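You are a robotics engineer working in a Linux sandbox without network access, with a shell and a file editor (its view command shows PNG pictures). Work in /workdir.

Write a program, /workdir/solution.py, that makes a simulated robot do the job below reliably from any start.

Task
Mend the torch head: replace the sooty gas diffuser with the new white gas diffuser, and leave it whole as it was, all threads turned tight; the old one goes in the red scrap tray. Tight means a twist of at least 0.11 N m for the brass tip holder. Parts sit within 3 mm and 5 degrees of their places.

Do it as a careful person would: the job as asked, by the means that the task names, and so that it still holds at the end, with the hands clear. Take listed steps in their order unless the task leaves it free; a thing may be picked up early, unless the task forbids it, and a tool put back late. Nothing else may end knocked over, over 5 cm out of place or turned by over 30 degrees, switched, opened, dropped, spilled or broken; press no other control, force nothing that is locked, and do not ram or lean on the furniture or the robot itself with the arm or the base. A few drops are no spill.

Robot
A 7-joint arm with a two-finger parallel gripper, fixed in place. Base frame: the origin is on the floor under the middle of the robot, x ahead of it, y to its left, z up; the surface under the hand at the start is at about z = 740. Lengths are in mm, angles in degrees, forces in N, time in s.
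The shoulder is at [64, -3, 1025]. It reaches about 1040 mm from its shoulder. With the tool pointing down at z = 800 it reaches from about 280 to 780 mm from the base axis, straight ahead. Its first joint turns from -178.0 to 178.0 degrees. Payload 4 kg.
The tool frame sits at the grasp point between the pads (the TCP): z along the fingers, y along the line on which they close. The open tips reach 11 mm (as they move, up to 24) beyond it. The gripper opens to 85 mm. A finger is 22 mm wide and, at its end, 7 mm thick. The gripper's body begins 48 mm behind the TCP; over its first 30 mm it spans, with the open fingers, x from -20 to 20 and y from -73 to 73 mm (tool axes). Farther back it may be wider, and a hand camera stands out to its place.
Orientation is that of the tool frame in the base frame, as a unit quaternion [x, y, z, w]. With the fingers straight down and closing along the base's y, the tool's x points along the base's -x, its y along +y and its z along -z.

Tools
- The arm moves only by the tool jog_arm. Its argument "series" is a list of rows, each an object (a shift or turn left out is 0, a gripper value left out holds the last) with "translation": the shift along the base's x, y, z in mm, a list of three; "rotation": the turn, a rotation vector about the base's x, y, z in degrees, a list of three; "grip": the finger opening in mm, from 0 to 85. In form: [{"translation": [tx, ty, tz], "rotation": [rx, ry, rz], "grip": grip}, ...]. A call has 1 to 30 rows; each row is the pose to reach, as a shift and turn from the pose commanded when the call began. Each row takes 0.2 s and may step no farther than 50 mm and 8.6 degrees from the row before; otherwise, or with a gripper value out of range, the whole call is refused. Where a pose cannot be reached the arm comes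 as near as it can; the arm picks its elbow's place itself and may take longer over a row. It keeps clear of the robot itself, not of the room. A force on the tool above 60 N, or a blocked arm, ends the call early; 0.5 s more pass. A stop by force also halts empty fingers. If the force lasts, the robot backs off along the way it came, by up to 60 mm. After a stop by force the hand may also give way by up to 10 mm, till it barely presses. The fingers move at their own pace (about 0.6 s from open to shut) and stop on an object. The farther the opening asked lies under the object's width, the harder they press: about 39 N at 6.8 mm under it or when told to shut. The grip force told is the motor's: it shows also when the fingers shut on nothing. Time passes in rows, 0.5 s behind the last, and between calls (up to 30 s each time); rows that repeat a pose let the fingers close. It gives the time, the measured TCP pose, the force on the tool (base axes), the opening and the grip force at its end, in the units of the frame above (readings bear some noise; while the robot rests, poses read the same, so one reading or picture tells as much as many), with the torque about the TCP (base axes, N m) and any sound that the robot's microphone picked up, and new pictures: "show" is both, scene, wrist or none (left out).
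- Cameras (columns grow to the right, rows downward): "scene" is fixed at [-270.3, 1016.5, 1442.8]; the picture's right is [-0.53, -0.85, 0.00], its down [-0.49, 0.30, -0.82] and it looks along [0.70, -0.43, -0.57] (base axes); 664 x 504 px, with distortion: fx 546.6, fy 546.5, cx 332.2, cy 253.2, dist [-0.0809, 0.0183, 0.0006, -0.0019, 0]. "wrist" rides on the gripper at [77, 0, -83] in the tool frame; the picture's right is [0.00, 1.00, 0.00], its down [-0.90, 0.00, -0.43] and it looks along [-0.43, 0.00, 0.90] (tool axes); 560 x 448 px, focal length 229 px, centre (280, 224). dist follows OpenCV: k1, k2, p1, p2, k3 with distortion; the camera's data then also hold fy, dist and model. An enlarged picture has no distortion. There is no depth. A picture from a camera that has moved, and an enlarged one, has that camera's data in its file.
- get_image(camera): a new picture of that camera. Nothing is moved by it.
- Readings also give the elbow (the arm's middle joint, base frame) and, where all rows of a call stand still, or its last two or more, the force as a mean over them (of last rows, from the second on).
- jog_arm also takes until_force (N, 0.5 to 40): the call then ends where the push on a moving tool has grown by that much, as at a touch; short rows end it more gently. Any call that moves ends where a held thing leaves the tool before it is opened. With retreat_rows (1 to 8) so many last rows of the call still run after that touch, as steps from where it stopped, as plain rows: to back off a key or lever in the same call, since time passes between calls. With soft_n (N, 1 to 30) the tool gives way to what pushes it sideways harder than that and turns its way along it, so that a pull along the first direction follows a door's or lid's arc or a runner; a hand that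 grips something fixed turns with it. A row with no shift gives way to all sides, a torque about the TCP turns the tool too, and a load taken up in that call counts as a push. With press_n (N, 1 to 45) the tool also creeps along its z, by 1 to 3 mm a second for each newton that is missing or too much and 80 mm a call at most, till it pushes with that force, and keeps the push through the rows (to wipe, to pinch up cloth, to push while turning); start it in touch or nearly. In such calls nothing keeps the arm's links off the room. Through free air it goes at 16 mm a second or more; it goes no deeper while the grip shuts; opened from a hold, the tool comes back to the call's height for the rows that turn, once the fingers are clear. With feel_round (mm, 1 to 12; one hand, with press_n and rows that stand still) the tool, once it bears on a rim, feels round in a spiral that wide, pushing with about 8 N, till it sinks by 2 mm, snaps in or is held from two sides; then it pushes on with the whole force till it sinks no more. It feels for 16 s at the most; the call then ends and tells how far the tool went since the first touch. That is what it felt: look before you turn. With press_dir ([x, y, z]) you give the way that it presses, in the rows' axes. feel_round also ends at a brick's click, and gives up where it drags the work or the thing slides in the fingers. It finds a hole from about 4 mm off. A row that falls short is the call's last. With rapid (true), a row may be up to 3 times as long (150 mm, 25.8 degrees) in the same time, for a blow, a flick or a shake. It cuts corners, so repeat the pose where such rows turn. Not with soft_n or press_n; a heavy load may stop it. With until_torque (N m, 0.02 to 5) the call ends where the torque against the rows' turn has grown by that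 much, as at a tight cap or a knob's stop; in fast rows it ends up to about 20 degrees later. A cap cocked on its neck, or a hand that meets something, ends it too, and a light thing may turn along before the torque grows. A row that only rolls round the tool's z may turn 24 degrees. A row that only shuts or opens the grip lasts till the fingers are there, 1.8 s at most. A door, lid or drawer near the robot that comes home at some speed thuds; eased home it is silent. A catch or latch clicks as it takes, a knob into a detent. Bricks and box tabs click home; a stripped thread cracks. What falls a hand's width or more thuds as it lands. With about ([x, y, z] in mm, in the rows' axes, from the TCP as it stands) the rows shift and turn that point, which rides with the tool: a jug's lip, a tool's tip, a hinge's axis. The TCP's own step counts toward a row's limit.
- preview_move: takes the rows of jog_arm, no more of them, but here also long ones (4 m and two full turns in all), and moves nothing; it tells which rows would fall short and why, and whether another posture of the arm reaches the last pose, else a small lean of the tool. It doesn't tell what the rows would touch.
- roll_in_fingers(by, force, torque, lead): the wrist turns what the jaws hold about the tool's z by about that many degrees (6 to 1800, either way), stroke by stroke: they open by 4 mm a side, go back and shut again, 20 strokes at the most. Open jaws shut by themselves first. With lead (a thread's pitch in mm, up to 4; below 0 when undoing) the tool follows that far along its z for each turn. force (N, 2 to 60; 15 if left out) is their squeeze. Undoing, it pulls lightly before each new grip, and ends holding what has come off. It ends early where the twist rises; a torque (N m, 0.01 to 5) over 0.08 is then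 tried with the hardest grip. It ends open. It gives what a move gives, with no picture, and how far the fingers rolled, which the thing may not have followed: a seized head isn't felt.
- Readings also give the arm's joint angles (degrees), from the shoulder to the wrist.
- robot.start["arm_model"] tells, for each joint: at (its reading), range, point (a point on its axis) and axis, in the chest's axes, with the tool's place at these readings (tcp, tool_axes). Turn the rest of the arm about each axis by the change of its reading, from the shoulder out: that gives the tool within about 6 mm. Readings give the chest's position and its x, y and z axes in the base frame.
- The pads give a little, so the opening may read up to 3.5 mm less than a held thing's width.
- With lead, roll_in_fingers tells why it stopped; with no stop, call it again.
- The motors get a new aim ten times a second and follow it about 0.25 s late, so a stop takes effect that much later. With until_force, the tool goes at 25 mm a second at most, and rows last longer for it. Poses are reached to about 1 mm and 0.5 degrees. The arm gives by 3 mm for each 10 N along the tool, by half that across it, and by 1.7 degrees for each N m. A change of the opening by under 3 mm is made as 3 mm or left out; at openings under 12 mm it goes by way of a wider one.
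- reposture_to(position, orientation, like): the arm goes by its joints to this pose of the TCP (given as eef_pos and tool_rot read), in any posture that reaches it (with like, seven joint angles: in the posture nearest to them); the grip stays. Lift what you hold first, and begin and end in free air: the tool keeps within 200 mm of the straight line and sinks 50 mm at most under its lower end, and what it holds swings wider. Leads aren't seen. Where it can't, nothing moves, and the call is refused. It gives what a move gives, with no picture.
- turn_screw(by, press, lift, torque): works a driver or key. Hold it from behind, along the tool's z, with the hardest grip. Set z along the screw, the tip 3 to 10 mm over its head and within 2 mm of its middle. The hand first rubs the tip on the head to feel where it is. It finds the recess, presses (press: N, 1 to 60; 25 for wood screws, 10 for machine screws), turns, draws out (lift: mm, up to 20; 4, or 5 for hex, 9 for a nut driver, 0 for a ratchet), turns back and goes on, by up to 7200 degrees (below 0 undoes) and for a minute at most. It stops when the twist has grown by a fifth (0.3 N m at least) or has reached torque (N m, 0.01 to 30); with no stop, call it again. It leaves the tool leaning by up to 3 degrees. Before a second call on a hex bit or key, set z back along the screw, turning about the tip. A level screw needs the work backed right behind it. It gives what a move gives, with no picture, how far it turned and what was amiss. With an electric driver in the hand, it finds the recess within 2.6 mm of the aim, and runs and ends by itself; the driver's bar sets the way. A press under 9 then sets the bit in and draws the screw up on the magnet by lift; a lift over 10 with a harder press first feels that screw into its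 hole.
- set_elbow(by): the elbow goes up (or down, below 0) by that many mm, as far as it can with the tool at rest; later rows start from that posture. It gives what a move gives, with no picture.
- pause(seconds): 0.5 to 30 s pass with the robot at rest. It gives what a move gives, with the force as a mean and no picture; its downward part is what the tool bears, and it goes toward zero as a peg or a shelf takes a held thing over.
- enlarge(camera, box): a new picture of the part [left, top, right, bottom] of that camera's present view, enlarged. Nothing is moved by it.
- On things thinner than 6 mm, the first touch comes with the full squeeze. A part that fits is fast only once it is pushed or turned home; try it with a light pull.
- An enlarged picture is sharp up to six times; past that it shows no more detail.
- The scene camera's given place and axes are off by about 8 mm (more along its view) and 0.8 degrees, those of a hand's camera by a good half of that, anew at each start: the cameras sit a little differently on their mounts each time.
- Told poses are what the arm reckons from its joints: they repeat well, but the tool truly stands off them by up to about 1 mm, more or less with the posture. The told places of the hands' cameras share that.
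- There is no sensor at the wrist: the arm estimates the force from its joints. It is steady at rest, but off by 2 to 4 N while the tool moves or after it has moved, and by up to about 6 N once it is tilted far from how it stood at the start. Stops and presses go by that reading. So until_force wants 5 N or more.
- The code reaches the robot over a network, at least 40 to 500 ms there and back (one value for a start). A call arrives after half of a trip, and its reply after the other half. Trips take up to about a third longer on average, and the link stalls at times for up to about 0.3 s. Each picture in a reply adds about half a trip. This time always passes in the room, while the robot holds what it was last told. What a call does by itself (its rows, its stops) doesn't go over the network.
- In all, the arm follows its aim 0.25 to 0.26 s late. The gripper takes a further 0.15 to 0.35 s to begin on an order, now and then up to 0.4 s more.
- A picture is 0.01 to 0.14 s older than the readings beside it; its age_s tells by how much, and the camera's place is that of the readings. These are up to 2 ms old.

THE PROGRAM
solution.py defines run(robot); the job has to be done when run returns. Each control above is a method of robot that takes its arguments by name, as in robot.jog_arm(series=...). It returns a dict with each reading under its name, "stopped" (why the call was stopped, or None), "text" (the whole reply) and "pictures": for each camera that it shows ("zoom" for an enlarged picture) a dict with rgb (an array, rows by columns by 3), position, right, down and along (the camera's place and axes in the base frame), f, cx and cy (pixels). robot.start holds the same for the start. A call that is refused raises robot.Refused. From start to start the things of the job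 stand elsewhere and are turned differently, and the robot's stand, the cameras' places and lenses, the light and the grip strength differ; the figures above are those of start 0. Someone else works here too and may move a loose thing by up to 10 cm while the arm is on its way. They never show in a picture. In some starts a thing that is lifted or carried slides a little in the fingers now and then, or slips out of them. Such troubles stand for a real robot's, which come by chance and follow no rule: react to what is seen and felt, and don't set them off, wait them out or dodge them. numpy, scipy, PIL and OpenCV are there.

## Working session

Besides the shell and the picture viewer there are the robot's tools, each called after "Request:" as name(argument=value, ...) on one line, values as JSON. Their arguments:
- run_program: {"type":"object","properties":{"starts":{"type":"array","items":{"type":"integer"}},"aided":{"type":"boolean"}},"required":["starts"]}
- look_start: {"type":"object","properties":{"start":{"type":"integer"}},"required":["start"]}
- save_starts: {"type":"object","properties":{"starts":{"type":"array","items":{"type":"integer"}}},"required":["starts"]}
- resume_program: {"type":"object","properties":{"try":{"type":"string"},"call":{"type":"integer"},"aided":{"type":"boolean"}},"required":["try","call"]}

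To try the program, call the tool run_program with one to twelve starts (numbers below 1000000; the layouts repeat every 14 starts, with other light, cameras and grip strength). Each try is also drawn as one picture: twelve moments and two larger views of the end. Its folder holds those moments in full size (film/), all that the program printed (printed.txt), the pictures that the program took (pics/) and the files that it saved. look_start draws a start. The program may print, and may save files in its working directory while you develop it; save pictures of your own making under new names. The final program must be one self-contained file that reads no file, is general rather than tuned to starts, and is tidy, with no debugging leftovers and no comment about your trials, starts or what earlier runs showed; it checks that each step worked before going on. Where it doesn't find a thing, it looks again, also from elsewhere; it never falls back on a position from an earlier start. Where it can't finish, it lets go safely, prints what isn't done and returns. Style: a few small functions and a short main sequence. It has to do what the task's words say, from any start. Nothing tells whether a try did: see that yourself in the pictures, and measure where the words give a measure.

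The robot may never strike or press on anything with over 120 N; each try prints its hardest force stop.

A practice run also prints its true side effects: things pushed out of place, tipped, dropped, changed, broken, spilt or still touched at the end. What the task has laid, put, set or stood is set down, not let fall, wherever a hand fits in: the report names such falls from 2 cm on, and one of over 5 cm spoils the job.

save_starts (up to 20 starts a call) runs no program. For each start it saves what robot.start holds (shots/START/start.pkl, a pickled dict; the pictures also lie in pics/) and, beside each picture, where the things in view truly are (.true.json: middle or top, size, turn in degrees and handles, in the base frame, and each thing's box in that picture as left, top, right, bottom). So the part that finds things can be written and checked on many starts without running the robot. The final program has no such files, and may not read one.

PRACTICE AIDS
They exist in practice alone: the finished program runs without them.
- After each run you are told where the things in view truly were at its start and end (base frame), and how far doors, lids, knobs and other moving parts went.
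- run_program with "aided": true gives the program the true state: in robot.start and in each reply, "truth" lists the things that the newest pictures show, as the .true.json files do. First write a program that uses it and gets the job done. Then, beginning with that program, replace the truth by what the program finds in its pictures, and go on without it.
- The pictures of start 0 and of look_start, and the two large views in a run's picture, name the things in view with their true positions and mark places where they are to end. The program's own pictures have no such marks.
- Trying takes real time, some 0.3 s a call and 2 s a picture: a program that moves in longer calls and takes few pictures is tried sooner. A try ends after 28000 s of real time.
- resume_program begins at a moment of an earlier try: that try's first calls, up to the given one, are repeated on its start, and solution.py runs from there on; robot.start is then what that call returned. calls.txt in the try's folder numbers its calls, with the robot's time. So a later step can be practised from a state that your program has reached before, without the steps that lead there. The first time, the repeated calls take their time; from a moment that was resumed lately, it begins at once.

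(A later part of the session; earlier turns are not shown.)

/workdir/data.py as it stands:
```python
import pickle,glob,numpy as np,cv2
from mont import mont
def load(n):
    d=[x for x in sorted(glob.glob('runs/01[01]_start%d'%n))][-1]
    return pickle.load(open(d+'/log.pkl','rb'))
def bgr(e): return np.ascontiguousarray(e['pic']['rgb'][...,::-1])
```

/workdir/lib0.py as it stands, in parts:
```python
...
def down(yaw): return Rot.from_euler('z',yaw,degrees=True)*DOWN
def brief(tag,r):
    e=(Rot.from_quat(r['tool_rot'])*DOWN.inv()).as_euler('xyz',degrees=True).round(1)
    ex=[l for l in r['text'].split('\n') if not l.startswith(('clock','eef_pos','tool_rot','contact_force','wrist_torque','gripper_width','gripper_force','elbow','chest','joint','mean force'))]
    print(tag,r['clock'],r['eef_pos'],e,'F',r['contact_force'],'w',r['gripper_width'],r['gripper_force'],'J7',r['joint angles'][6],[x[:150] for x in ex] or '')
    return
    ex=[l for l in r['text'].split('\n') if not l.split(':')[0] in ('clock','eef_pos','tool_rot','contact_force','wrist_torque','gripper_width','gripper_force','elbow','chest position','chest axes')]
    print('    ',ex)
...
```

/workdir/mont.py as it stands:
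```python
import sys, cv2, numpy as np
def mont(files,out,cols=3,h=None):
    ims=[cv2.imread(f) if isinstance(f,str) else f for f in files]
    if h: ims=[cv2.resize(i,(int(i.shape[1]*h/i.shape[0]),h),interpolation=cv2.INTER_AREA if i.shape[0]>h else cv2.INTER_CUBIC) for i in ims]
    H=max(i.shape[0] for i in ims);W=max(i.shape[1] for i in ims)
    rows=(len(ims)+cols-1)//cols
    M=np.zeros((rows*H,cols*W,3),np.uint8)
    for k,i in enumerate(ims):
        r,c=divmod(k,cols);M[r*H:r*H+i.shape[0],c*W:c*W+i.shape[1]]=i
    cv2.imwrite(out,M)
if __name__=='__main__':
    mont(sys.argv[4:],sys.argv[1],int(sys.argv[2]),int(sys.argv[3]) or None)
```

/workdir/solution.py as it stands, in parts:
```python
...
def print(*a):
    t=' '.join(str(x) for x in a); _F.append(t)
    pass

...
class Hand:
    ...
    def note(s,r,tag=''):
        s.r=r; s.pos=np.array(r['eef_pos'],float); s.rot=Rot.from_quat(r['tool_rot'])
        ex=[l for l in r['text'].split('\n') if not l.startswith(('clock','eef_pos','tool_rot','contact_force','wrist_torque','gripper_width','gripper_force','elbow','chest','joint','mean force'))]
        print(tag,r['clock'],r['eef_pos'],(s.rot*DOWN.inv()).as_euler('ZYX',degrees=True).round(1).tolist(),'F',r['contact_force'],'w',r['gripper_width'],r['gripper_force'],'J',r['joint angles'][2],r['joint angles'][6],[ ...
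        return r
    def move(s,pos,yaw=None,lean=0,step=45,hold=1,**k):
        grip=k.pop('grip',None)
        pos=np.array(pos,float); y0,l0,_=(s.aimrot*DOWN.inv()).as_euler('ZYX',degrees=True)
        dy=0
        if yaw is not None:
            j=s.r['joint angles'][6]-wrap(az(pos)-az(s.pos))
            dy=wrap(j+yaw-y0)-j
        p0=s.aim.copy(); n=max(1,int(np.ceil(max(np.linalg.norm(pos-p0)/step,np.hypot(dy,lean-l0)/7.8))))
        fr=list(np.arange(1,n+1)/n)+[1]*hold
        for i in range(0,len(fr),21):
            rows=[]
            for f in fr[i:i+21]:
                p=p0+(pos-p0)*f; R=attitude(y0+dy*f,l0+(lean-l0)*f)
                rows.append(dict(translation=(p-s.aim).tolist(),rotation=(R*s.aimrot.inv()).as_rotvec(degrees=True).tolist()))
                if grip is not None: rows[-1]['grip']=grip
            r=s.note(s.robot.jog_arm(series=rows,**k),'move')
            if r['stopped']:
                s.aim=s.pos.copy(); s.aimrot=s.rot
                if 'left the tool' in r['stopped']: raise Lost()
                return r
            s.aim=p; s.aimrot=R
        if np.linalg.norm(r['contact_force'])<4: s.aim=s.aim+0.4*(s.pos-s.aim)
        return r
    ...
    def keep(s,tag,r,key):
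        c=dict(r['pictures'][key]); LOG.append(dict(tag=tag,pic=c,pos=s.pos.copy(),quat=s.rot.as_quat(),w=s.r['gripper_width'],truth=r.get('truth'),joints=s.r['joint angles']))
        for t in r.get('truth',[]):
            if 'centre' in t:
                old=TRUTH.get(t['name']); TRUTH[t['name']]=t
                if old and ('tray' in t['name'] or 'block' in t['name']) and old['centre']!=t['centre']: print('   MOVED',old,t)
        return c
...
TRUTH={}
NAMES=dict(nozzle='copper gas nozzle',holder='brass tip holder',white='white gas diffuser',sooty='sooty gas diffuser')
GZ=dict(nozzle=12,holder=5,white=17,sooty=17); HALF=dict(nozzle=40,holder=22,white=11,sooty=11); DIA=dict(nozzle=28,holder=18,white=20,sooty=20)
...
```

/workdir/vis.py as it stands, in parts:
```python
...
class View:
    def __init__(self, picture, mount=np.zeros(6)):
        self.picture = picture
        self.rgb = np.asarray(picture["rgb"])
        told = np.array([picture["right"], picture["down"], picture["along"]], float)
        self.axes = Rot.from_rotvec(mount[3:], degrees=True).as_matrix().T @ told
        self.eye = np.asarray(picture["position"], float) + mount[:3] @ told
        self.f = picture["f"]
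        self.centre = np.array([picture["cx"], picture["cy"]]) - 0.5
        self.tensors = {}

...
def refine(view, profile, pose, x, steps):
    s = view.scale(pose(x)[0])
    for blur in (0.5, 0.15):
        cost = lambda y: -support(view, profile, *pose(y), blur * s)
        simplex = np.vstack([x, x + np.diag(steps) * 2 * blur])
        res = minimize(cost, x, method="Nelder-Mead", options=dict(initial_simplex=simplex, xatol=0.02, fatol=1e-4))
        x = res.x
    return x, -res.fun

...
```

View /workdir/v/a.png

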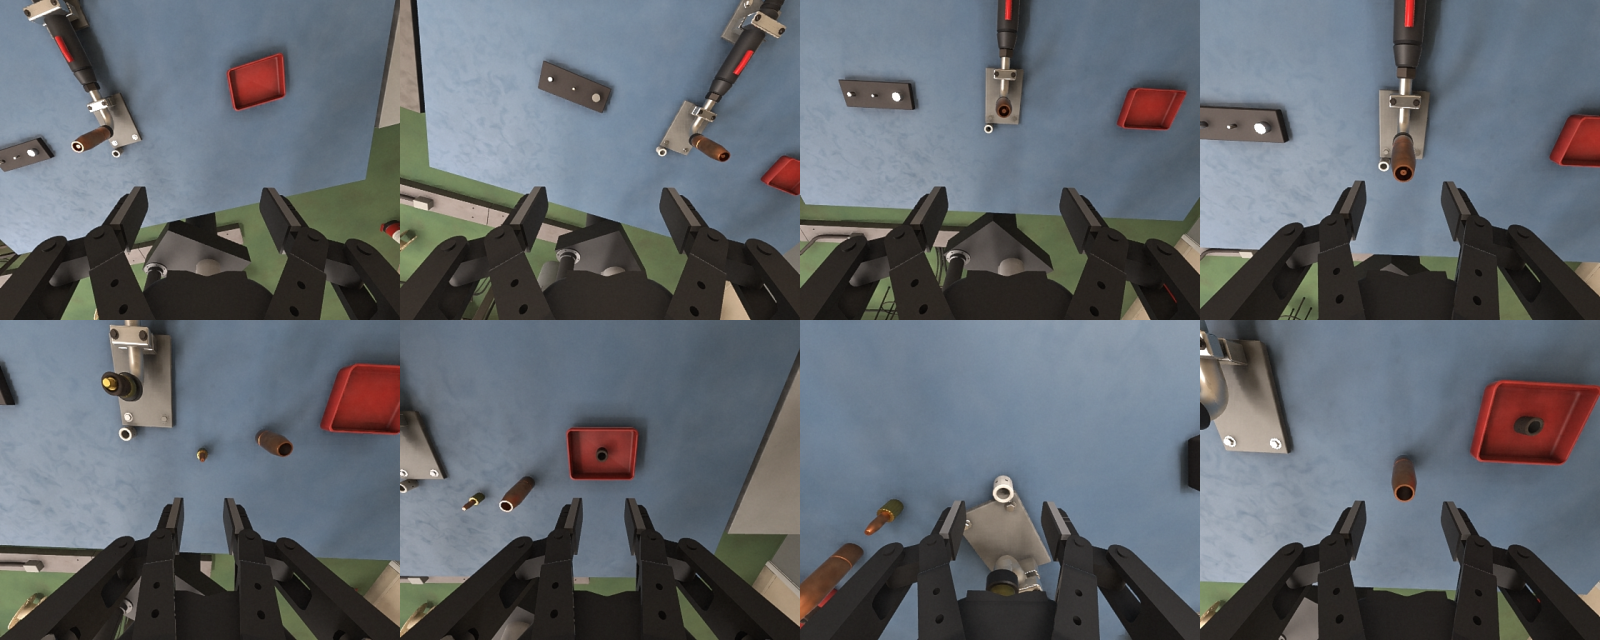

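```bash
cd /workdir && cat > core.py <<'E'
"""Mend the torch head: exchange its sooty gas diffuser for the new white one.

All parts are round. Each is spotted by its colour, located by fitting its outline to an
enlarged wrist picture, and looked at again before every grasp and after every release.
Lengths are in mm, angles in degrees, forces in N.
"""
from collections import namedtuple

import cv2
import numpy as np
from scipy.optimize import least_squares, minimize
from scipy.spatial.transform import Rotation as Rot

X, Y, UP = np.eye(3)

# Colours, as lower and upper bounds on log(R/B), log(R/G) and log brightness against the bench.
BLUE = (-9, -9, -9), (0.2, 0.2, 9)
RED = (1.0, 0.85, -9), (9, 9, 9)
COPPER = (0.62, -9, -9), (9, 0.85, 9)
CHALK = (0.22, -9, 0.05), (0.62, 0.5, 9)
SOOT = (0.3, -9, -9), (0.9, 0.6, -0.6)

# profile: the corners (radius, height) of the section; seat: height of the foot over the bench
# when fitted; hold: height of the finger tips over the foot; push: force that fits it.
Part = namedtuple("Part", "name colour radius length seat hold push profile")
BEAD = (7.3, 0), (9.9, 0.5), (9.9, 21), (9.15, 22), (7.3, 22), (6.3, 20.9)
WHITE = Part("white diffuser", CHALK, 9.9, 22, 82, 4.5, 8, BEAD)
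SOOTY = Part("sooty diffuser", SOOT, 9.9, 22, 82, 4.5, 8, BEAD)
HOLDER = Part("tip holder", COPPER, 8.7, 44, 104, 3.5, 8,
              ((8.7, 0.45), (8.7, 19.1), (5.05, 19.1), (5.05, 35.5), (2.9, 44), (0.6, 44)))
NOZZLE = Part("nozzle", COPPER, 13.7, 80, 70, 28.5, 22,
              ((13.7, 0.5), (13.7, 58), (9.5, 80), (7.9, 80)))
MOUTH = (9.47, 80), (7.88, 80)                 # the rim of the nozzle
STUD_TOP, THREAD, PITCH = 113, 5, 1.25         # the stud that takes the holder
TRAY_RIM, TRAY_FLOOR = 25, 4
BENCH_Z = 740                                  # rough; measured on the nozzle
TIPS = np.array([[-11, 0, 23.5], [11, 0, 23.5]])   # corners of the finger tips, tool frame
WRIST, REACH = 310, (290, 715)                 # wrist behind the TCP, and from the shoulder
TORQUE = 0.2                                   # N m, well over the 0.11 that counts as tight
GOOD_FIT = 0.42
TRIES = 10

# lean: at the grasp; end_lean: when setting down; next_lean: at the grasp after that;
# hang: height of the TCP over the part's underside when setting down.
Grasp = namedtuple("Grasp", "tcp yaw lean end_lean next_lean hang")


class Place(namedtuple("Place", "part foot axis")):
    """Where a part is."""

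    @property
    def middle(self):
        return self.foot + self.axis * self.part.length / 2

    @property
    def upright(self):
        return self.axis[2] > 0.7


class Slipped(Exception):
    """The part left the fingers."""


class Stuck(Exception):
    """The job cannot go on."""


# ---------------------------------------------------------------- geometry

def unit(v):
    return v / np.linalg.norm(v, axis=-1, keepdims=True)


def wrap(angle):
    return (angle + 180) % 360 - 180


def bearing(v):
    return np.degrees(np.arctan2(v[..., 1], v[..., 0]))


def heading(angle):
    return np.array([np.cos(np.radians(angle)), np.sin(np.radians(angle)), 0])


def apart(a, b):
    """Distance as seen from above."""
    return np.linalg.norm((a - b)[..., :2], axis=-1)


def level(points, z):
    return points * [1, 1, 0] + z * UP


def attitude(yaw, lean):
    """Fingers down, the camera towards the yaw, the fingers leaning towards the camera's side."""
    return Rot.from_euler("ZY", [yaw + 180, lean + 180], degrees=True)


def outline(profile, foot, axis, eye):
    """Points and tangents on the edges that a round part shows to an eye."""
    u = unit(np.cross(axis, np.cross(eye - foot + [1e-3, 2e-3, 0], axis)))
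    v = np.cross(axis, u)
    out, over = (eye - foot) @ u, (eye - foot) @ axis
    faces = np.diff(profile, axis=0)
    points, tangents = [], []
    for i, (r, h) in enumerate(profile):
        beside = unit(faces[max(i - 1, 0):i + 1])
        if len(beside) == 2 and beside[0] @ beside[1] > 0.9:
            continue
        phi = np.linspace(0, 2 * np.pi, int(12 + 4 * r), endpoint=False)[:, None] + 0.05
        phi = phi[(beside[:, 1] * (out * np.cos(phi) - r) > beside[:, 0] * (over - h)).any(1)]
        points.append(foot + h * axis + r * (np.cos(phi) * u + np.sin(phi) * v))
        tangents.append(np.cos(phi) * v - np.sin(phi) * u)
    for (r, h), (dr, dh) in zip(profile, faces):
        if dh > 3 and abs(r + dr * (over - h) / dh) < out:
            phi = np.arccos((r + dr * (over - h) / dh) / out)
            t = (np.arange(dh // 1.5)[:, None] + 0.5) / (dh // 1.5)
            for radial in (np.cos(phi) * u + np.sin(phi) * v, np.cos(phi) * u - np.sin(phi) * v):
                points.append(foot + (h + dh * t) * axis + (r + dr * t) * radial)
                tangents.append(np.tile(dh * axis + dr * radial, (len(t), 1)))
    return np.vstack(points), unit(np.vstack(tangents))


def hand_points(opening):
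    """Points on the surface of the hand and its camera, in the tool frame."""
    pad = opening / 2
    slabs = [(11, pad, 23.5), (11, pad + 7, 23.5), (11, pad + 7, 5), (13, pad + 20, -20),
             (20, 50, -40), (20, 68, -60), (20, 25, -50)]
    points = [(i * x, j * y, z) for x, y, z in slabs for i in (-1, 0, 1) for j in (-1, 1)]
    points += [(x, y, -80) for x in (65, 92) for y in (-45, -22, 0, 22, 45)]
    points += [44 * heading(a) - z * UP for a in range(0, 360, 45) for z in (80, 120, 160, 210)]
    return np.array(points)


# ---------------------------------------------------------------- pictures

def sample(image, pixels):
    """Values of an image at an array of pixels; zero outside it."""
    values = cv2.remap(image, pixels.reshape(-1, pixels.shape[-2], 2).astype(np.float32), None,
                       cv2.INTER_LINEAR)
    return values.reshape(pixels.shape[:-1] + image.shape[2:])


def blur(image, sigma):
    return cv2.GaussianBlur(image.astype(np.float32), (0, 0), sigma)


class Lens:
    """A pinhole camera; mount corrects its told place (mm) and axes (degrees)."""

    def __init__(self, picture, mount):
        told = np.array([picture["right"], picture["down"], picture["along"]], float)
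        self.axes = Rot.from_rotvec(mount[3:], degrees=True).as_matrix().T @ told
        self.eye = picture["position"] + mount[:3] @ told
        self.f = picture["f"]
        self.centre = np.array([picture["cx"], picture["cy"]]) - 0.5

    def project(self, points):
        local = (points - self.eye) @ self.axes.T
        return self.centre + self.f * local[..., :2] / np.maximum(local[..., 2:], 1)

    def at_height(self, pixels, z):
        rays = (pixels - self.centre) / self.f @ self.axes[:2] + self.axes[2]
        return self.eye + rays * (z - self.eye[2]) / np.minimum(rays[..., 2:], -0.05)

    def scale(self, points):
        """Pixels per mm."""
        return self.f / np.maximum((points - self.eye) @ self.axes[2], 1)

    def contour(self, profile, foot, axis):
        """Pixels and normals of a round part's outline."""
        points, tangents = outline(profile, foot, axis, self.eye)
        pixels = self.project(points)
        return pixels, unit(self.project(points + 0.01 * tangents) - pixels)[:, ::-1] * [-1, 1]


class View(Lens):
    """A picture, with its colours measured against those of the bench (tint)."""

    def __init__(self, picture, mount, tint=None):
        super().__init__(picture, mount)
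        self.picture, self.rgb, self.tensors = picture, np.asarray(picture["rgb"]), {}
        if picture.get("dist") is not None:
            matrix = np.array([[self.f, 0, self.centre[0]], [0, self.f, self.centre[1]], UP])
            self.rgb = cv2.undistort(self.rgb, matrix, np.array(picture["dist"], float))
        r, g, b = np.log(blur(self.rgb, 0.8) + 8).transpose(2, 0, 1)
        self.tones = np.dstack([r - b, r - g, (r + g + b) / 3])
        if tint is None:
            tint = np.median(self.tones[r - b < min(np.percentile(r - b, 1) + 0.25, -0.08)], axis=0)
        self.tint = tint

    def mask(self, colour):
        return cv2.inRange(self.tones - self.tint, *colour) // 255

    def spots(self, colour, size, z):
        """Places at height z where a patch of this colour and size stands out, likeliest first."""
        scale = self.scale(self.at_height(self.centre, z))
        mask = self.mask(colour)
        score = blur(mask, 0.25 * size * scale) - blur(mask, size * scale)
        peak = score == cv2.dilate(score, np.ones((int(size * scale) | 1,) * 2))
        score *= blur(self.mask(BLUE), (0.5 * size + 15) * scale)
        rows, columns = np.nonzero(peak & (score > 0.02))
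        order = np.argsort(-score[rows, columns])
        return self.at_height(np.column_stack([columns, rows])[order], z)

    def edges(self, pixels, normals, sigma):
        """How well the picture's edges bear out an outline, from 0 to 1."""
        sigma = round(max(sigma, 0.8), 1)
        if sigma not in self.tensors:
            smooth = blur(np.sqrt(self.rgb + 4.0), sigma)
            gx, gy = (cv2.Sobel(smooth, -1, *d, scale=sigma / 8) for d in ((1, 0), (0, 1)))
            self.tensors[sigma] = np.dstack([(a * b).sum(2) for a, b in ((gx, gx), (gx, gy), (gy, gy))])
        xx, xy, yy = np.moveaxis(sample(self.tensors[sigma], pixels), -1, 0)
        nx, ny = normals.T
        across = xx * nx * nx + 2 * xy * nx * ny + yy * ny * ny
        strength = np.maximum(np.sqrt(abs(across)) - np.sqrt(abs(xx + yy - across)), 0)
        return (strength / (strength + 0.4)).mean(-1)

    def silhouette(self, place):
        mask = np.zeros(self.rgb.shape[:2], np.uint8)
        profile = place.part.profile
        for face in zip(profile, profile[1:]):
            if face[1][1] - face[0][1] > 3:
                ends = ((0, face[0][1]), *face, (0, face[1][1]))
                pixels = self.contour(ends, place.foot, place.axis)[0]
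                cv2.fillConvexPoly(mask, cv2.convexHull(pixels.round().astype(np.int32)), 1)
        return mask


def slide(view, place, reach):
    """Slide a part sideways, up to reach, to where its outline fits best: (fit, place)."""
    scale = view.scale(place.middle)
    steps = np.arange(-reach, reach + 0.1, 1.0) * scale
    shifts = np.stack(np.meshgrid(steps, steps), -1).reshape(-1, 1, 2)
    pixels, normals = view.contour(place.part.profile, place.foot, place.axis)
    fits = view.edges(pixels + shifts, normals, 0.7 * scale)
    middle = view.at_height(view.project(place.middle) + shifts[fits.argmax(), 0], place.middle[2])
    return fits.max(), place._replace(foot=place.foot + middle - place.middle)


def settle(view, place, shifts, tilts=()):
    """Refine a place along the given shifts of the foot and tilts of the axis: (fit, place)."""
    moves = np.array([[*s, 0, 0, 0] for s in shifts] + [[0, 0, 0, *t] for t in tilts])
    scale = view.scale(place.middle)

    def moved(x):
        return Place(place.part, place.foot + x @ moves[:, :3], unit(place.axis + x @ moves[:, 3:]))

    def misfit(x, sigma):
        return -view.edges(*view.contour(place.part.profile, *moved(x)[1:]), sigma * scale)

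    x = np.zeros(len(moves))
    for sigma in (0.6, 0.3, 0.15):
        simplex = np.vstack([x, x + 2 * sigma * np.eye(len(x))])
        best = minimize(misfit, x, (sigma,), "Nelder-Mead",
                        options=dict(initial_simplex=simplex, xatol=0.03, fatol=1e-3))
        x = best.x
    return -best.fun, moved(x)


def credible(view, fit, place):
    """Does the picture show this part there, by outline and by colour?"""
    inside = view.silhouette(place) > 0
    return fit > GOOD_FIT and inside.any() and view.mask(place.part.colour)[inside].mean() > 0.3


def fit_loose(view, guesses, reach):
    """The place near the guessed ones where the picture shows the part, or None."""
    found = []
    for _, place in sorted((slide(view, g, reach) for g in guesses), key=lambda s: -s[0])[:3]:
        depth = (place.middle - view.eye) / 40
        tilts = [] if place.upright else [np.cross(UP, place.axis) * 2 / place.part.length]
        fit, seen = settle(view, place, [X, Y, depth], tilts)
        rise = seen.foot[2] - place.foot[2]
        if credible(view, fit, seen) and abs(rise) < 4 * abs(depth[2]):
            if rise < abs(depth[2]):
                seen = seen._replace(foot=seen.foot - depth * rise / depth[2])
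            found.append((fit, seen))
    return max(found, key=lambda f: f[0])[1] if found else None


def resting_places(view, part, spot, bench):
    """The ways in which a part seen at a spot may rest on the bench."""
    ways = [(UP, part.length / 2)] + [(heading(a), part.radius) for a in range(0, 360, 10)]
    return [Place(part, view.at_height(view.project(spot), bench + height) - axis * part.length / 2, axis)
            for axis, height in ways]


def fit_tray(view, bench):
    """The middle of the red tray's floor and the bearing of its long side, or None."""
    mask = cv2.morphologyEx(view.mask(RED), cv2.MORPH_CLOSE, np.ones((5, 5)))
    for border in cv2.findContours(mask, cv2.RETR_EXTERNAL, cv2.CHAIN_APPROX_SIMPLE)[0]:
        rim = view.at_height(border[:, 0], bench + TRAY_RIM)[:, :2]
        middle, sides, angle = cv2.minAreaRect(rim.astype(np.float32))
        if 65 < min(sides) < 105 and 90 < max(sides) < 135:
            return np.array([*middle, bench + TRAY_FLOOR]), angle + 90 * (sides[1] > sides[0])
    return None


def solve_mount(sightings, foot):
    """The camera's mounting error and the nozzle's foot, from sightings of its mouth."""
    def errors(x):
        mouth, rows = x[6:] + NOZZLE.length * UP, [x[:3] / 6, x[3:6] / 0.5, (x[6:] - foot) / 20]
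        for picture, pixel, distance in sightings:
            lens = Lens(picture, x[:6])
            rows.append((lens.project(mouth) - pixel) / lens.scale(mouth) / 0.1)
            rows.append([np.linalg.norm(mouth - lens.eye) - distance])
        return np.concatenate(rows)

    best = least_squares(errors, np.r_[np.zeros(6), foot], loss="soft_l1")
    return best.x[:6], best.x[6:], np.median(abs(best.fun))


class Ground:
    """The clear bench, as a picture from above shows it."""

    def __init__(self, view):
        self.view, self.clear = view, view.mask(BLUE)

    def remove(self, place):
        self.clear |= cv2.dilate(self.view.silhouette(place), np.ones((7, 7)))

    def room(self, spots):
        """How far the bench is clear around spots on it."""
        framed = np.pad(self.clear[1:-1, 1:-1], 1)
        pixels = sample(cv2.distanceTransform(framed, cv2.DIST_L2, 5), self.view.project(spots))
        return pixels / self.view.scale(spots)


# ---------------------------------------------------------------- the arm

class Arm:
    """Moves, grips and wrist pictures. Any call raises Slipped once a held part is gone."""

    def __init__(self, robot):
        self.robot, self.held = robot, None
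        self.mount, self.tint = np.zeros(6), None
        self.read(robot.start)
        joints = np.array(robot.start["arm_model"]["point"])
        self.shoulder = level(joints[0], joints[1, 2]) + robot.start["chest position"]
        self.first = robot.start["pictures"]["wrist"], self.pos, self.rot

    def read(self, reply):
        self.reply, self.pos = reply, np.array(reply["eef_pos"], float)
        self.rot = Rot.from_quat(reply["tool_rot"])
        side = self.rot.apply(Y)
        self.yaw = bearing(side) + 90
        self.lean = np.degrees(np.arcsin(np.clip(self.rot.apply(X)[2], -1, 1)))
        if self.held and not self.grips(self.held):
            self.held = None
            raise Slipped
        return reply["stopped"] or ""

    def grips(self, part):
        return -4.5 < self.reply["gripper_width"] - 2 * part.radius < 3

    def jog(self, rows, **options):
        return self.read(self.robot.jog_arm(series=rows, **options))

    def grip(self, opening):
        self.jog([{"grip": float(opening)}])

    def roll(self, angle, torque):
        """Turn the holder along its thread; tells why that stopped."""
        lead = float(np.copysign(PITCH, angle))
        return self.read(self.robot.roll_in_fingers(by=angle, lead=lead, force=20, torque=torque))

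    def shift(self, way, step=40, **options):
        """Go straight by way; tells why that stopped early."""
        calls = int(np.linalg.norm(way) / step / 29) + 1
        count = int(np.linalg.norm(way) / step / calls) + 1
        rows = [{"translation": (way / calls * (i + 1) / count).tolist()} for i in range(count)]
        for _ in range(calls):
            stopped = self.jog(rows, **options)
            if stopped:
                return stopped
        return ""

    def rows_to(self, pos, yaw, lean):
        """Rows to a pose, turning the way round that keeps the last joint within its range."""
        swing = wrap(bearing(pos - self.shoulder) - bearing(self.pos - self.shoulder))
        joint = self.reply["joint angles"][6] - swing
        turn = wrap(joint + yaw - self.yaw) - joint
        error = (attitude(self.yaw, self.lean) * self.rot.inv()).as_rotvec(degrees=True)
        angle = np.hypot(turn, lean - self.lean) + np.linalg.norm(error)
        count = int(max(np.linalg.norm(pos - self.pos) / 40, angle / 7.8)) + 1
        rows = []
        for f in np.arange(1, count + 1) / count:
            rot = attitude(self.yaw + f * turn, self.lean + f * (lean - self.lean))
            rot = rot * attitude(self.yaw, self.lean).inv() * Rot.from_rotvec(f * error, degrees=True)
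            rows.append({"translation": (f * (pos - self.pos)).tolist(),
                         "rotation": rot.as_rotvec(degrees=True).tolist()})
        return rows

    def move(self, pos, yaw, lean=0):
        """Go through free air to a pose; tells whether it was reached."""
        for _ in range(5):
            rows = self.rows_to(pos, yaw, lean)[:21]
            stopped = self.jog(rows + rows[-1:])
            if stopped:
                raise Stuck("the arm was stopped: " + stopped)
            askew = np.degrees((attitude(yaw, lean) * self.rot.inv()).magnitude())
            if np.linalg.norm(pos - self.pos) < 1.8 and askew < 1:
                return True
        return np.linalg.norm(pos - self.pos) < 3 and askew < 2

    def outward(self, pos):
        return bearing(pos - self.shoulder)

    def look(self):
        view = View(self.robot.get_image(camera="wrist")["pictures"]["wrist"], self.mount)
        self.tint = view.tint
        return view

    def zoom(self, point, radius):
        """An enlarged picture of what lies within radius of a point."""
        picture, pos, rot = self.first
        since = self.rot * rot.inv()
        now = {key: since.apply(picture[key]) for key in ("right", "down", "along")}
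        now["position"] = self.pos + since.apply(picture["position"] - pos)
        lens = Lens({**picture, **now}, self.mount)
        size = np.array(picture["rgb"].shape[1::-1])
        box = size // 56 * int(np.clip(112 * radius * lens.scale(point) / size[1], 10, 56))
        corner = np.clip(lens.project(point) - box / 2, 0, size - box).astype(int)
        reply = self.robot.enlarge(camera="wrist", box=[*corner.tolist(), *(corner + box).tolist()])
        return View(reply["pictures"]["zoom"], self.mount, self.tint)


# ---------------------------------------------------------------- the job

class Job:
    def __init__(self, robot):
        self.robot, self.arm = robot, Arm(robot)
        self.bench, self.torch = BENCH_Z, None
        self.ground = self.tray = self.grasp = None
        self.places, self.bumps, self.tight = {}, [], False

    # ---- getting about

    def safe_height(self):
        tops = [(p.foot + p.axis * p.part.length)[2] for p in self.places.values()]
        return max([self.bench + STUD_TOP, *tops]) + 20 + (self.grasp.hang if self.arm.held else 24)

    def rise(self):
        if self.arm.pos[2] < self.safe_height() - 3:
            self.arm.shift((self.safe_height() - self.arm.pos[2]) * UP, step=20)

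    def travel(self, pos, yaw, lean=0):
        """Go over everything on the bench to a pose above pos."""
        self.rise()
        return self.arm.move(level(pos, max(pos[2], self.safe_height())), yaw, lean)

    def lower(self, z):
        """Go down gently to a touch, which is due with the TCP at z; tells how far over z it came."""
        if self.arm.pos[2] < z + 22 or not self.arm.shift((z + 20 - self.arm.pos[2]) * UP, until_force=8):
            self.arm.shift((z - 20 - self.arm.pos[2]) * UP, step=3, until_force=6)
        return self.arm.pos[2] - z

    # ---- finding things

    def survey(self, spot):
        """Look down on a spot from high over it, leaning out if it is far."""
        yaw, far = self.arm.outward(spot), apart(spot, self.arm.shoulder) - 45
        near = np.clip(far, 300, 570)
        lean = np.degrees(np.arctan2(max(far - near, 0), 300))
        self.travel(level(self.arm.shoulder + near * heading(yaw), self.bench + 300), yaw, lean)
        self.ground = Ground(self.arm.look())
        return self.ground.view

    def leads(self, last, colour, size, height):
        """Where to look: where a thing last was, where the scene camera suggests, then all around."""
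        if last is not None:
            yield last
        scene = View(self.robot.get_image(camera="scene")["pictures"]["scene"], np.zeros(6))
        spots = scene.spots(colour, size, self.bench + height)
        yield from spots[apart(spots, self.arm.shoulder) < 900][:2]
        centre = next(p for p in (last, self.torch, self.arm.first[1]) if p is not None)
        for reach in (130, 300):
            for angle in (90, -90, 0, 180, 45, -45, 135, -135):
                spot = centre + reach * heading(self.arm.outward(centre) + angle)
                if 300 < apart(spot, self.arm.shoulder) < 850:
                    yield spot

    def search(self, part, last, height, ways):
        """Search from above for a part whose middle is about at height; ways tells how it may rest."""
        for lead in self.leads(last, part.colour, part.length, height):
            spots = self.survey(lead).spots(part.colour, part.length, self.bench + height)
            for spot in spots[apart(spots, lead) < 200][:4]:
                view = self.arm.zoom(spot, part.length / 2 + 25)
                place = fit_loose(view, ways(view, spot), 8 + part.length / 6)
                if place:
                    return place
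        raise Stuck(f"the {part.name} is nowhere to be seen")

    def find_torch(self):
        """Find the nozzle, and sight it from all sides to fix both its place and the camera's."""
        place = self.search(NOZZLE, None, NOZZLE.seat + 40,
                            lambda view, spot: [Place(NOZZLE, spot - 40 * UP, UP)])
        foot, sightings = place.foot, []
        for turn, lean, aim in ((0, 0, (0, 0, 110)), (-120, 0, (0, 0, 100)), (-90, 25, (0, 0, 60)),
                                (-60, 0, (0, 0, 35)), (0, 0, (60, 70, 60)), (0, 0, (60, -70, 60)),
                                (90, 25, (0, 0, 60)), (120, 0, (0, 0, 35))):
            yaw, mouth = self.arm.outward(foot) + turn, foot + NOZZLE.length * UP
            self.arm.move(mouth - attitude(yaw, lean).apply(aim), yaw, lean)
            view = self.arm.zoom(mouth - 15 * UP, 36)
            rim = Place(NOZZLE._replace(profile=MOUTH, length=2 * NOZZLE.length), foot, UP)
            rim, depth = slide(view, rim, 14)[1], (mouth - view.eye) / 20
            fit, rim = max((settle(view, rim._replace(foot=rim.foot + k * depth), [X, Y, depth])
                            for k in (-1, 0, 1)), key=lambda s: s[0])
            if fit > GOOD_FIT:
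                sightings.append((view.picture, view.project(rim.middle), np.linalg.norm(rim.middle - view.eye)))
                self.arm.mount, foot, error = solve_mount(sightings, place.foot)
        if len(sightings) < 5 or error > 1.5:
            raise Stuck("the sightings of the nozzle do not agree")
        self.bench = foot[2] - NOZZLE.seat
        self.torch = level(foot, self.bench)
        self.places = {p: Place(p, self.torch + p.seat * UP, UP) for p in (NOZZLE, HOLDER, SOOTY)}
        self.survey(self.torch)

    def find_tray(self):
        for lead in self.leads(self.tray and self.tray[0], RED, 90, TRAY_RIM):
            self.tray = fit_tray(self.survey(lead), self.bench)
            if self.tray:
                return
        raise Stuck("the scrap tray is nowhere to be seen")

    def inspect_torch(self, part):
        """The place of a part on the torch head, or None if it is not on it."""
        seat = Place(part, self.torch + part.seat * UP, UP)
        for turn in (0, 70):
            yaw = self.arm.outward(self.torch) + turn
            self.travel(seat.middle + 75 * UP, yaw)
            view = self.arm.zoom(seat.middle + 8 * UP, part.length * 0.35 + 22)
            heights = [seat.foot + h * UP for h in np.arange(-2, 40)]
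            foot = max(heights, key=lambda f: view.edges(*view.contour(part.profile, f, UP), 0.7 * view.scale(f)))
            fit, place = settle(view, seat._replace(foot=foot), [UP], [X / part.length, Y / part.length])
            if credible(view, fit, place):
                return place
        return None

    def locate(self, part):
        last = self.places.get(part)
        place = last and apart(last.foot, self.torch) < 40 and self.inspect_torch(part)
        self.places[part] = place or self.search(part, last and last.middle, part.radius,
                                                 lambda view, spot: resting_places(view, part, spot, self.bench))
        return self.places[part]

    def on_torch(self, place):
        return apart(place.foot, self.torch) < 5 and place.foot[2] > self.bench + 50

    def off_torch(self, place):
        return not self.on_torch(place)

    def seated(self, place):
        return (self.on_torch(place) and abs(place.foot[2] - self.bench - place.part.seat) < 2.2
                and apart(place.middle, self.torch) < 2.3 and (self.tight or place.part != HOLDER))

    def in_tray(self, place):
        self.tray = fit_tray(self.ground.view, self.bench) or self.tray
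        offset = Rot.from_euler("z", -self.tray[1], degrees=True).apply(place.middle - self.tray[0])
        return (abs(offset) < [48, 36, 20]).all()

    # ---- choosing how to hold and where to put

    def awkwardness(self, part, tcps, yaw, lean):
        """For each TCP, how badly the hand would fit there among the things and within reach."""
        rot = attitude(yaw, lean)
        points = tcps[:, None] + rot.apply(hand_points(2 * part.radius + 14))
        crowding = np.clip(1 - self.ground.room(level(points, self.bench)) / 10, 0, 1)
        cost = (crowding * np.exp((self.bench - points[..., 2]) / 35)).sum(1) / 3
        posts = [(p.foot, p.part.length) for p in self.places.values() if p.upright and p.part != part]
        for foot, length in [(self.torch, STUD_TOP), *posts]:
            cost += 3 * ((apart(points, foot) < 28) & (points[..., 2] < foot[2] + length + 10)).sum(1)
        for tcp in (tcps, level(tcps, self.safe_height() + 30)):
            span = np.linalg.norm(tcp - rot.apply(WRIST * UP) - self.arm.shoulder, axis=1)
            cost += 100 * ((span < REACH[0]) | (span > REACH[1]))
        turn = abs(wrap(yaw - self.arm.outward(tcps)))
        return cost + (turn / 180) ** 2 + 100 * (turn > 160 - abs(lean))

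    def choose_grasp(self, place):
        """The least awkward grasp; one that leaves the part upright in an upright hand if it can be."""
        if place.upright:
            options = [(yaw, lean, lean, 0, lean and 3 + lean / 20)
                       for yaw in range(0, 360, 15) for lean in (0, 20, 35, 50)]
        else:
            top = bearing(place.axis)
            options = [(top + 180, 55, -35, 0, 0), (top, -35, 55, 0, 0)]
            options += [(yaw, lean, lean, later, 2.5 + abs(lean) / 20)
                        for yaw, later in ((top + 180, 55), (top, -35)) for lean in (0, 25, -25, 45)]
        ranked = []
        for yaw, lean, end_lean, next_lean, cost in options:
            grasp = grasp_on(place, Grasp(None, yaw, lean, end_lean, next_lean, None))
            cost += self.awkwardness(place.part, grasp.tcp[None], yaw, lean)[0]
            cost += 4 * sum(abs(wrap(yaw - b.yaw)) < 25 and lean == b.lean for b in self.bumps)
            ranked.append((cost, grasp))
        cost, grasp = min(ranked, key=lambda r: r[0])
        if cost > 100:
            raise Stuck(f"the {place.part.name} is out of reach")
        return grasp

    def choose_spot(self, part):
        """A roomy spot nearby, and a yaw, to set the held part down and to take it up again."""
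        steps = np.arange(-300, 301, 20)
        spots = level(self.arm.pos, self.bench) + [x * X + y * Y for x in steps for y in steps]
        room = self.ground.room(spots)
        spots, room = spots[room > 30], room[room > 30]
        if not len(spots):
            raise Stuck("there is no room on the bench")
        base = apart(spots, self.arm.pos) / 150 + np.maximum(75 - room, 0) / 10
        base += np.maximum(130 - apart(spots, self.torch), 0) / 20
        base += np.maximum(apart(spots, self.arm.shoulder) - 570, 0) / 20
        tcps, yaws = spots + self.grasp.hang * UP, range(0, 360, 20)
        cost = [base + sum(self.awkwardness(part, tcps, yaw, lean)
                           for lean in {self.grasp.end_lean, self.grasp.next_lean}) for yaw in yaws]
        i, j = np.unravel_index(np.argmin(cost), np.shape(cost))
        return tcps[j], yaws[i]

    # ---- taking and releasing

    def close_on(self, part, grasp):
        self.arm.grip(0)
        if not self.arm.grips(part):
            self.arm.grip(2 * part.radius + 14)
            return False
        self.arm.held, self.grasp = part, grasp
        del self.places[part]
        self.arm.shift(12 * UP, step=4)
        return True

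    def take_from_torch(self, place):
        part, yaw = place.part, self.arm.outward(self.torch)
        grasp = grasp_on(place._replace(axis=UP), Grasp(None, yaw, 0, 0, 0, None))
        self.travel(grasp.tcp, yaw)
        self.arm.grip(2 * part.radius + 14)
        if self.arm.shift(grasp.tcp - self.arm.pos, until_force=8):
            return False
        if part == HOLDER:
            self.tight = False
            if not any("come off" in self.arm.roll(-1800, 2 * TORQUE) for _ in range(4)):
                return False
        return self.close_on(part, grasp)

    def take_from_bench(self, place):
        part = place.part
        self.ground.remove(place)
        grasp = self.choose_grasp(place)
        stand_off = grasp.tcp - attitude(grasp.yaw, grasp.lean).apply(65 * UP)
        self.arm.grip(60)
        if not self.travel(stand_off, grasp.yaw, grasp.lean) or self.arm.shift(stand_off - self.arm.pos, until_force=8):
            self.bumps.append(grasp)
            return False
        seen = fit_loose(self.arm.zoom(place.middle, part.length / 2 + 20), [place], 10)
        if not seen:
            return False
        grasp = grasp_on(seen, grasp)
        self.arm.grip(2 * part.radius + 14)
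        self.arm.move(grasp.tcp - attitude(grasp.yaw, grasp.lean).apply(65 * UP), grasp.yaw, grasp.lean)
        if self.arm.shift(grasp.tcp - self.arm.pos, step=5, until_force=7):
            if np.linalg.norm(grasp.tcp - self.arm.pos) > 8:
                self.bumps.append(grasp)
                return False
        return self.close_on(part, grasp)

    def release(self):
        part, self.arm.held = self.arm.held, None
        self.lost_hold(part)
        self.arm.grip(2 * part.radius + 14)
        self.rise()

    def lost_hold(self, part):
        self.places[part] = Place(part, level(self.arm.pos, self.bench), UP)

    # ---- what is done with a held part

    def park(self):
        """Set the part down on the bench."""
        for _ in range(3):
            tcp, yaw = self.choose_spot(self.arm.held)
            if self.travel(tcp, yaw, self.grasp.end_lean) and abs(self.lower(tcp[2])) < 19:
                return self.release()
            self.rise()
            self.ground = Ground(self.arm.look())
        raise Stuck(f"the {self.arm.held.name} cannot be set down")

    def scrap(self):
        """Set the part down in the tray, looking on the way whether that is still there."""
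        for _ in range(4):
            middle, angle = self.tray
            yaw = self.arm.outward(middle)
            self.travel(middle, yaw + wrap(2 * (angle + 90 - yaw)) / 2)
            view = self.arm.look()
            tray = fit_tray(view, self.bench)
            if tray and apart(tray[0], self.arm.pos) < 8:
                if abs(self.lower(middle[2] + self.grasp.hang)) < 15:
                    return self.release()
            spots = view.spots(RED, 90, middle[2])
            self.tray = tray or (spots[0] if len(spots) else middle, angle)
        self.ground = Ground(view)
        self.park()
        self.find_tray()

    def feel_on(self, start=0):
        """Lower the part over the torch head and feel it home; tells whether it went on."""
        part = self.arm.held
        home = self.bench + part.seat + start + self.grasp.hang
        self.travel(self.torch, self.arm.outward(self.torch))
        self.arm.shift((home - 15 - self.arm.pos[2]) * UP, step=4, until_force=6)
        for _ in range(4):
            before = self.arm.pos[2]
            stopped = self.arm.jog([{}, {}], press_n=part.push, feel_round=5)
            if self.arm.pos[2] < home + 1.5 or self.arm.pos[2] > before - 1.5 or "snap" in self.arm.reply["text"]:
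                break
        return "two sides" in stopped and self.arm.pos[2] < home + 11

    def push_on(self):
        if self.feel_on():
            self.release()
        else:
            self.park()

    def screw_on(self):
        if not self.feel_on(THREAD):
            return self.park()
        self.arm.held = None
        self.lost_hold(HOLDER)
        self.arm.roll(120, TORQUE)
        self.arm.move(self.torch + (HOLDER.seat + THREAD + self.grasp.hang) * UP, self.arm.yaw)
        for _ in range(4):
            stopped = self.arm.roll(1800, TORQUE)
            if stopped:
                break
        self.tight = "torque asked for" in stopped

    def bring(self, part, deliver, arrived):
        """Take a part and deliver it, again and again until it is seen to have arrived."""
        self.bumps = []
        for _ in range(TRIES):
            place = self.locate(part)
            if arrived(place):
                return
            try:
                if (self.take_from_torch if self.on_torch(place) else self.take_from_bench)(place):
                    ready = self.grasp.lean == self.grasp.next_lean == 0
                    (deliver if ready else self.park)()
            except Slipped:
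                self.lost_hold(part)
                self.robot.pause(seconds=3)
        raise Stuck(f"the {part.name} would not go where it belongs")

    def clear_hand(self):
        try:
            if self.arm.held:
                self.park()
        except Slipped:
            pass
        except Stuck:
            self.lower(self.bench + self.grasp.hang)
            self.release()
        self.arm.shift(max(self.bench + 260 - self.arm.pos[2], 0) * UP)


def grasp_on(place, grasp):
    """Complete a grasp: the TCP that has the finger tips low on the part, yet clear of the bench."""
    rot, part = attitude(grasp.yaw, grasp.lean), place.part
    tips = rot.apply(TIPS)
    along = part.hold - min(tips @ place.axis)
    if place.upright:
        return grasp._replace(tcp=place.foot + along * UP - level(rot.apply(15 * UP), 0), hang=along)
    over = 2.5 - min(tips @ UP)
    tcp = place.foot + along * place.axis + (over - part.radius) * UP
    return grasp._replace(tcp=tcp, hang=over if grasp.end_lean == grasp.lean else along)


def run(robot):
    job = Job(robot)
    steps = [
        ("find the torch", job.find_torch),
        ("find the scrap tray", job.find_tray),
        ("pull off the nozzle", lambda: job.bring(NOZZLE, job.park, job.off_torch)),
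        ("unscrew the tip holder", lambda: job.bring(HOLDER, job.park, job.off_torch)),
        ("put the sooty diffuser in the tray", lambda: job.bring(SOOTY, job.scrap, job.in_tray)),
        ("fit the white diffuser", lambda: job.bring(WHITE, job.push_on, job.seated)),
        ("screw the tip holder tight", lambda: job.bring(HOLDER, job.screw_on, job.seated)),
        ("push the nozzle home", lambda: job.bring(NOZZLE, job.push_on, job.seated)),
    ]
    try:
        while steps:
            steps[0][1]()
            steps.pop(0)
        print("The torch head is mended.")
    except (Stuck, robot.Refused) as why:
        print(f"Stopped: {why}. Not done: {'; '.join(name for name, _ in steps)}.")
    job.clear_hand()
E
cat > dev.py <<'E'


# ======================= development harness =======================
import pickle, traceback, time as _time
_core_run = run
LOG, TXT, TRUTH = [], [], {}
NAMES = {'nozzle': 'copper gas nozzle', 'tip holder': 'brass tip holder', 'white diffuser': 'white gas diffuser', 'sooty diffuser': 'sooty gas diffuser'}
STATE = dict(job=None, n=0, clock=0)
def note(*a, loud=False):
    t = ' '.join(str(x) for x in a); TXT.append(t)
    if loud: print(t[:200])
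SKIP = ('clock', 'eef_pos', 'tool_rot', 'contact_force', 'wrist_torque', 'gripper_width', 'gripper_force', 'elbow', 'chest', 'joint', 'mean force', 'truth')
class Spy:
    def __init__(s, robot): s.robot = robot; s.start = robot.start; s.Refused = robot.Refused; s.keep('start', robot.start)
    def keep(s, name, r):
        job = STATE['job']
        for t in r.get('truth') or []:
            if 'centre' in t: TRUTH[t['name']] = t
        for k, p in (r.get('pictures') or {}).items():
            p = dict(p); p['rgb'] = cv2.imencode('.png', p['rgb'])[1]
            LOG.append(dict(n=STATE['n'], cam=k, pic=p, truth=r.get('truth'), who=[f.name for f in traceback.extract_stack()[-8:-2]],
                            mount=None if job is None else job.arm.mount.copy(), tint=None if job is None else job.arm.tint, bench=None if job is None else job.bench))
    def raw(s, name, **k):
        r = getattr(s.robot, name)(**k); STATE['n'] += 1
        ex = [l[:110] for l in r['text'].split('\n') if l and not l.startswith(SKIP)]
        who = '/'.join(f.name for f in traceback.extract_stack()[-7:-2] if f.name not in ('call', 'jog', '<lambda>', 'w', 'run', 'bring'))
        if 'eef_pos' in r and name not in ('get_image', 'enlarge'):
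            R = Rot.from_quat(r['tool_rot']); STATE['clock'] = r['clock']
            note('%3d %6.1f' % (STATE['n'], r['clock']), who, len(k.get('series', [])), r['eef_pos'], 'yaw %.0f lean %.0f' % (wrap(bearing(R.apply(Y)) + 90), np.degrees(np.arcsin(R.apply(X)[2]))),
                 'F', r['contact_force'], 'w', r['gripper_width'], 'J', np.round(r['joint angles']).astype(int).tolist(), ex or '')
        else: note('%3d' % STATE['n'], who, name, 'pic', len(LOG))
        s.keep(name, r); return r
    def __getattr__(s, name):
        def call(**k):
            r = s.raw(name, **k)
            return inject(s, name, k, r) or r
        return call
def inject(spy, name, k, r): return None
def _wrap(owner, name, after):
    f = getattr(owner, name) if owner else globals()[name]
    def w(*a, **k):
        out = f(*a, **k); after(out, *a); return out
    if owner: setattr(owner, name, w)
    else: globals()[name] = w
def _pl(p):
    if not p: return str(p)
    t = TRUTH.get(NAMES[p.part.name]); s = '%s %s ax %s' % (p.part.name, p.middle.round(1), p.axis.round(2))
    return s + (' err %s tilt %s' % ((p.middle - t['centre']).round(1), t['tilt']) if t else '')
_wrap(Job, '__init__', lambda o, j, r: STATE.update(job=j))
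_wrap(Job, 'locate', lambda o, j, p: note('  LOCATE %d' % STATE['n'], _pl(o), loud=LOUD))
_wrap(None, 'credible', lambda o, v, fit, p: note('     cred', o, 'fit %.2f col %.2f' % (fit, v.mask(p.part.colour)[v.silhouette(p) > 0].mean() if v.silhouette(p).any() else 0), _pl(p)))
_wrap(None, 'fit_loose', lambda o, *a: note('   loose', _pl(o)))
_wrap(None, 'fit_tray', lambda o, *a: note('   tray', o))
_wrap(None, 'solve_mount', lambda o, s, f: note('   mount', len(s), o[0].round(2), o[1].round(2), round(o[2], 2)))
_wrap(Job, 'choose_grasp', lambda o, *a: note('   grasp', o.tcp.round(0), [round(float(x)) for x in o[1:]]))
_wrap(Job, 'choose_spot', lambda o, *a: note('   spot', o[0].round(0), o[1]))
_wrap(Job, 'feel_on', lambda o, *a: note('   feel_on', o, loud=not o))
_lh = Arm.read
def _read(self, reply):
    try: return _lh(self, reply)
    except Slipped: note('  SLIP at call', STATE['n'], reply['eef_pos'], reply['gripper_width'], loud=True); raise
Arm.read = _read
LOUD = True
def run(robot):
    np.set_printoptions(suppress=True, linewidth=200); t0 = _time.process_time()
    try: main(Spy(robot))
    except Exception: note(traceback.format_exc()); print(traceback.format_exc()[-900:])
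    finally:
        print('calls', STATE['n'], 'pics', len(LOG), 'cpu %.0f' % (_time.process_time() - t0))
        pickle.dump(LOG, open('log.pkl', 'wb')); open('log.txt', 'w').write('\n'.join(TXT))
main = _core_run
E
cat core.py dev.py > solution.py; python3 - <<'E'
import numpy as np, core
from scipy.spatial.transform import Rotation as Rot
from core import *
for yaw,lean in ((0,0),(30,25),(-100,-35)):
    R=attitude(yaw,lean); print(R.apply(X).round(2),R.apply(UP).round(2),bearing(R.apply(Y))+90, np.degrees(np.arcsin(R.apply(X)[2])))
E
```

```text
[ 1. -0. -0.] [-0.  0. -1.] -1.4210854715202004e-14 -7.016709298534876e-15
[0.78 0.45 0.42] [ 0.37  0.21 -0.91] 30.000000000000007 24.99999999999999
[-0.14 -0.81 -0.57] [ 0.1   0.56 -0.82] 260.0 -34.99999999999998
```

```bash
cd /workdir && cat > t_scene.py <<'E'
import pickle,json,glob,numpy as np
from core import *
from data import load
np.set_printoptions(precision=0,suppress=True,linewidth=200)
for n in range(14):
    s=pickle.load(open(f'shots/{n}/start.pkl','rb')); L=load(n); T={}
    for e in L[::-1]:
        for t in e['truth'] or []:
            if 'centre' in t: T[t['name']]=np.array(t['centre'])
    v=View(s['pictures']['scene'],np.zeros(6)); out=[]
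    for name,col,size,h in (('copper gas nozzle',COPPER,80,110),('red scrap tray',RED,90,25),('white gas diffuser',CHALK,22,10)):
        sp=v.spots(col,size,740+h); sp=sp[apart(sp,np.array([60,0,0]))<900]
        out.append(apart(sp[:4],T[name]) if name in T else None)
    print(n,v.tint.round(2).tolist(),*out)
E
python3 t_scene.py
```

```text
0 [-0.2800000011920929, -0.15000000596046448, 4.659999847412109] [  3. 152.] [ 22. 332.] [  6. 230. 235. 247.]
1 [-0.23000000417232513, -0.12999999523162842, 4.699999809265137] [  6. 134. 283.] [  6. 352.] [  4. 315.  55. 161.]
2 [-0.23999999463558197, -0.12999999523162842, 4.769999980926514] [ 10. 221. 473. 440.] [  6. 406.] [ 26. 211. 240.  84.]
3 [-0.25, -0.14000000059604645, 4.639999866485596] [  9. 317. 182. 109.] [ 21. 370.] [  9. 366. 238. 362.]
4 [-0.23000000417232513, -0.11999999731779099, 4.829999923706055] [  6. 285. 135. 275.] [ 17. 345.] [  5. 204. 136. 161.]
5 [-0.28999999165534973, -0.1599999964237213, 4.909999847412109] [ 18. 293. 118. 242.] [ 44. 342.] [  9. 392. 507. 362.]
6 [-0.3100000023841858, -0.17000000178813934, 4.880000114440918] [420.  27. 158. 281.] [ 12. 370.] [206. 154.  16. 205.]
7 [-0.23000000417232513, -0.11999999731779099, 4.71999979019165] [ 26. 263. 101. 277.] [ 36. 333.] [ 24. 380. 354. 323.]
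8 [-0.25999999046325684, -0.15000000596046448, 4.699999809265137] [ 18. 330. 219.] [ 39. 350.] [ 18. 303. 129. 237.]
9 [-0.3400000035762787, -0.1899999976158142, 4.739999771118164] [508.  15. 387. 449.] [ 33. 363.] [ 12. 353. 353. 128.]
10 [-0.2800000011920929, -0.15000000596046448, 4.690000057220459] [  8. 516. 428. 307.] [ 19. 356.] [ 19. 330. 497. 439.]
11 [-0.27000001072883606, -0.15000000596046448, 4.769999980926514] [  7. 606. 429. 521.] [ 13. 353.] [  9. 243. 579. 201.]
12 [-0.25999999046325684, -0.15000000596046448, 4.809999942779541] [ 10. 567. 645. 313.] [ 14. 385.] [ 13.  81. 271. 134.]
13 [-0.17000000178813934, -0.09000000357627869, 4.869999885559082] [ 10. 475. 180. 412.] [ 18. 387.] [  9.  53. 173. 135.]
```

```bash
cd /workdir && sed -i 's/< 900\]\[:2\]/< 900][:3]/' core.py && cat core.py dev.py > solution.py
```

```text
(no output)
```

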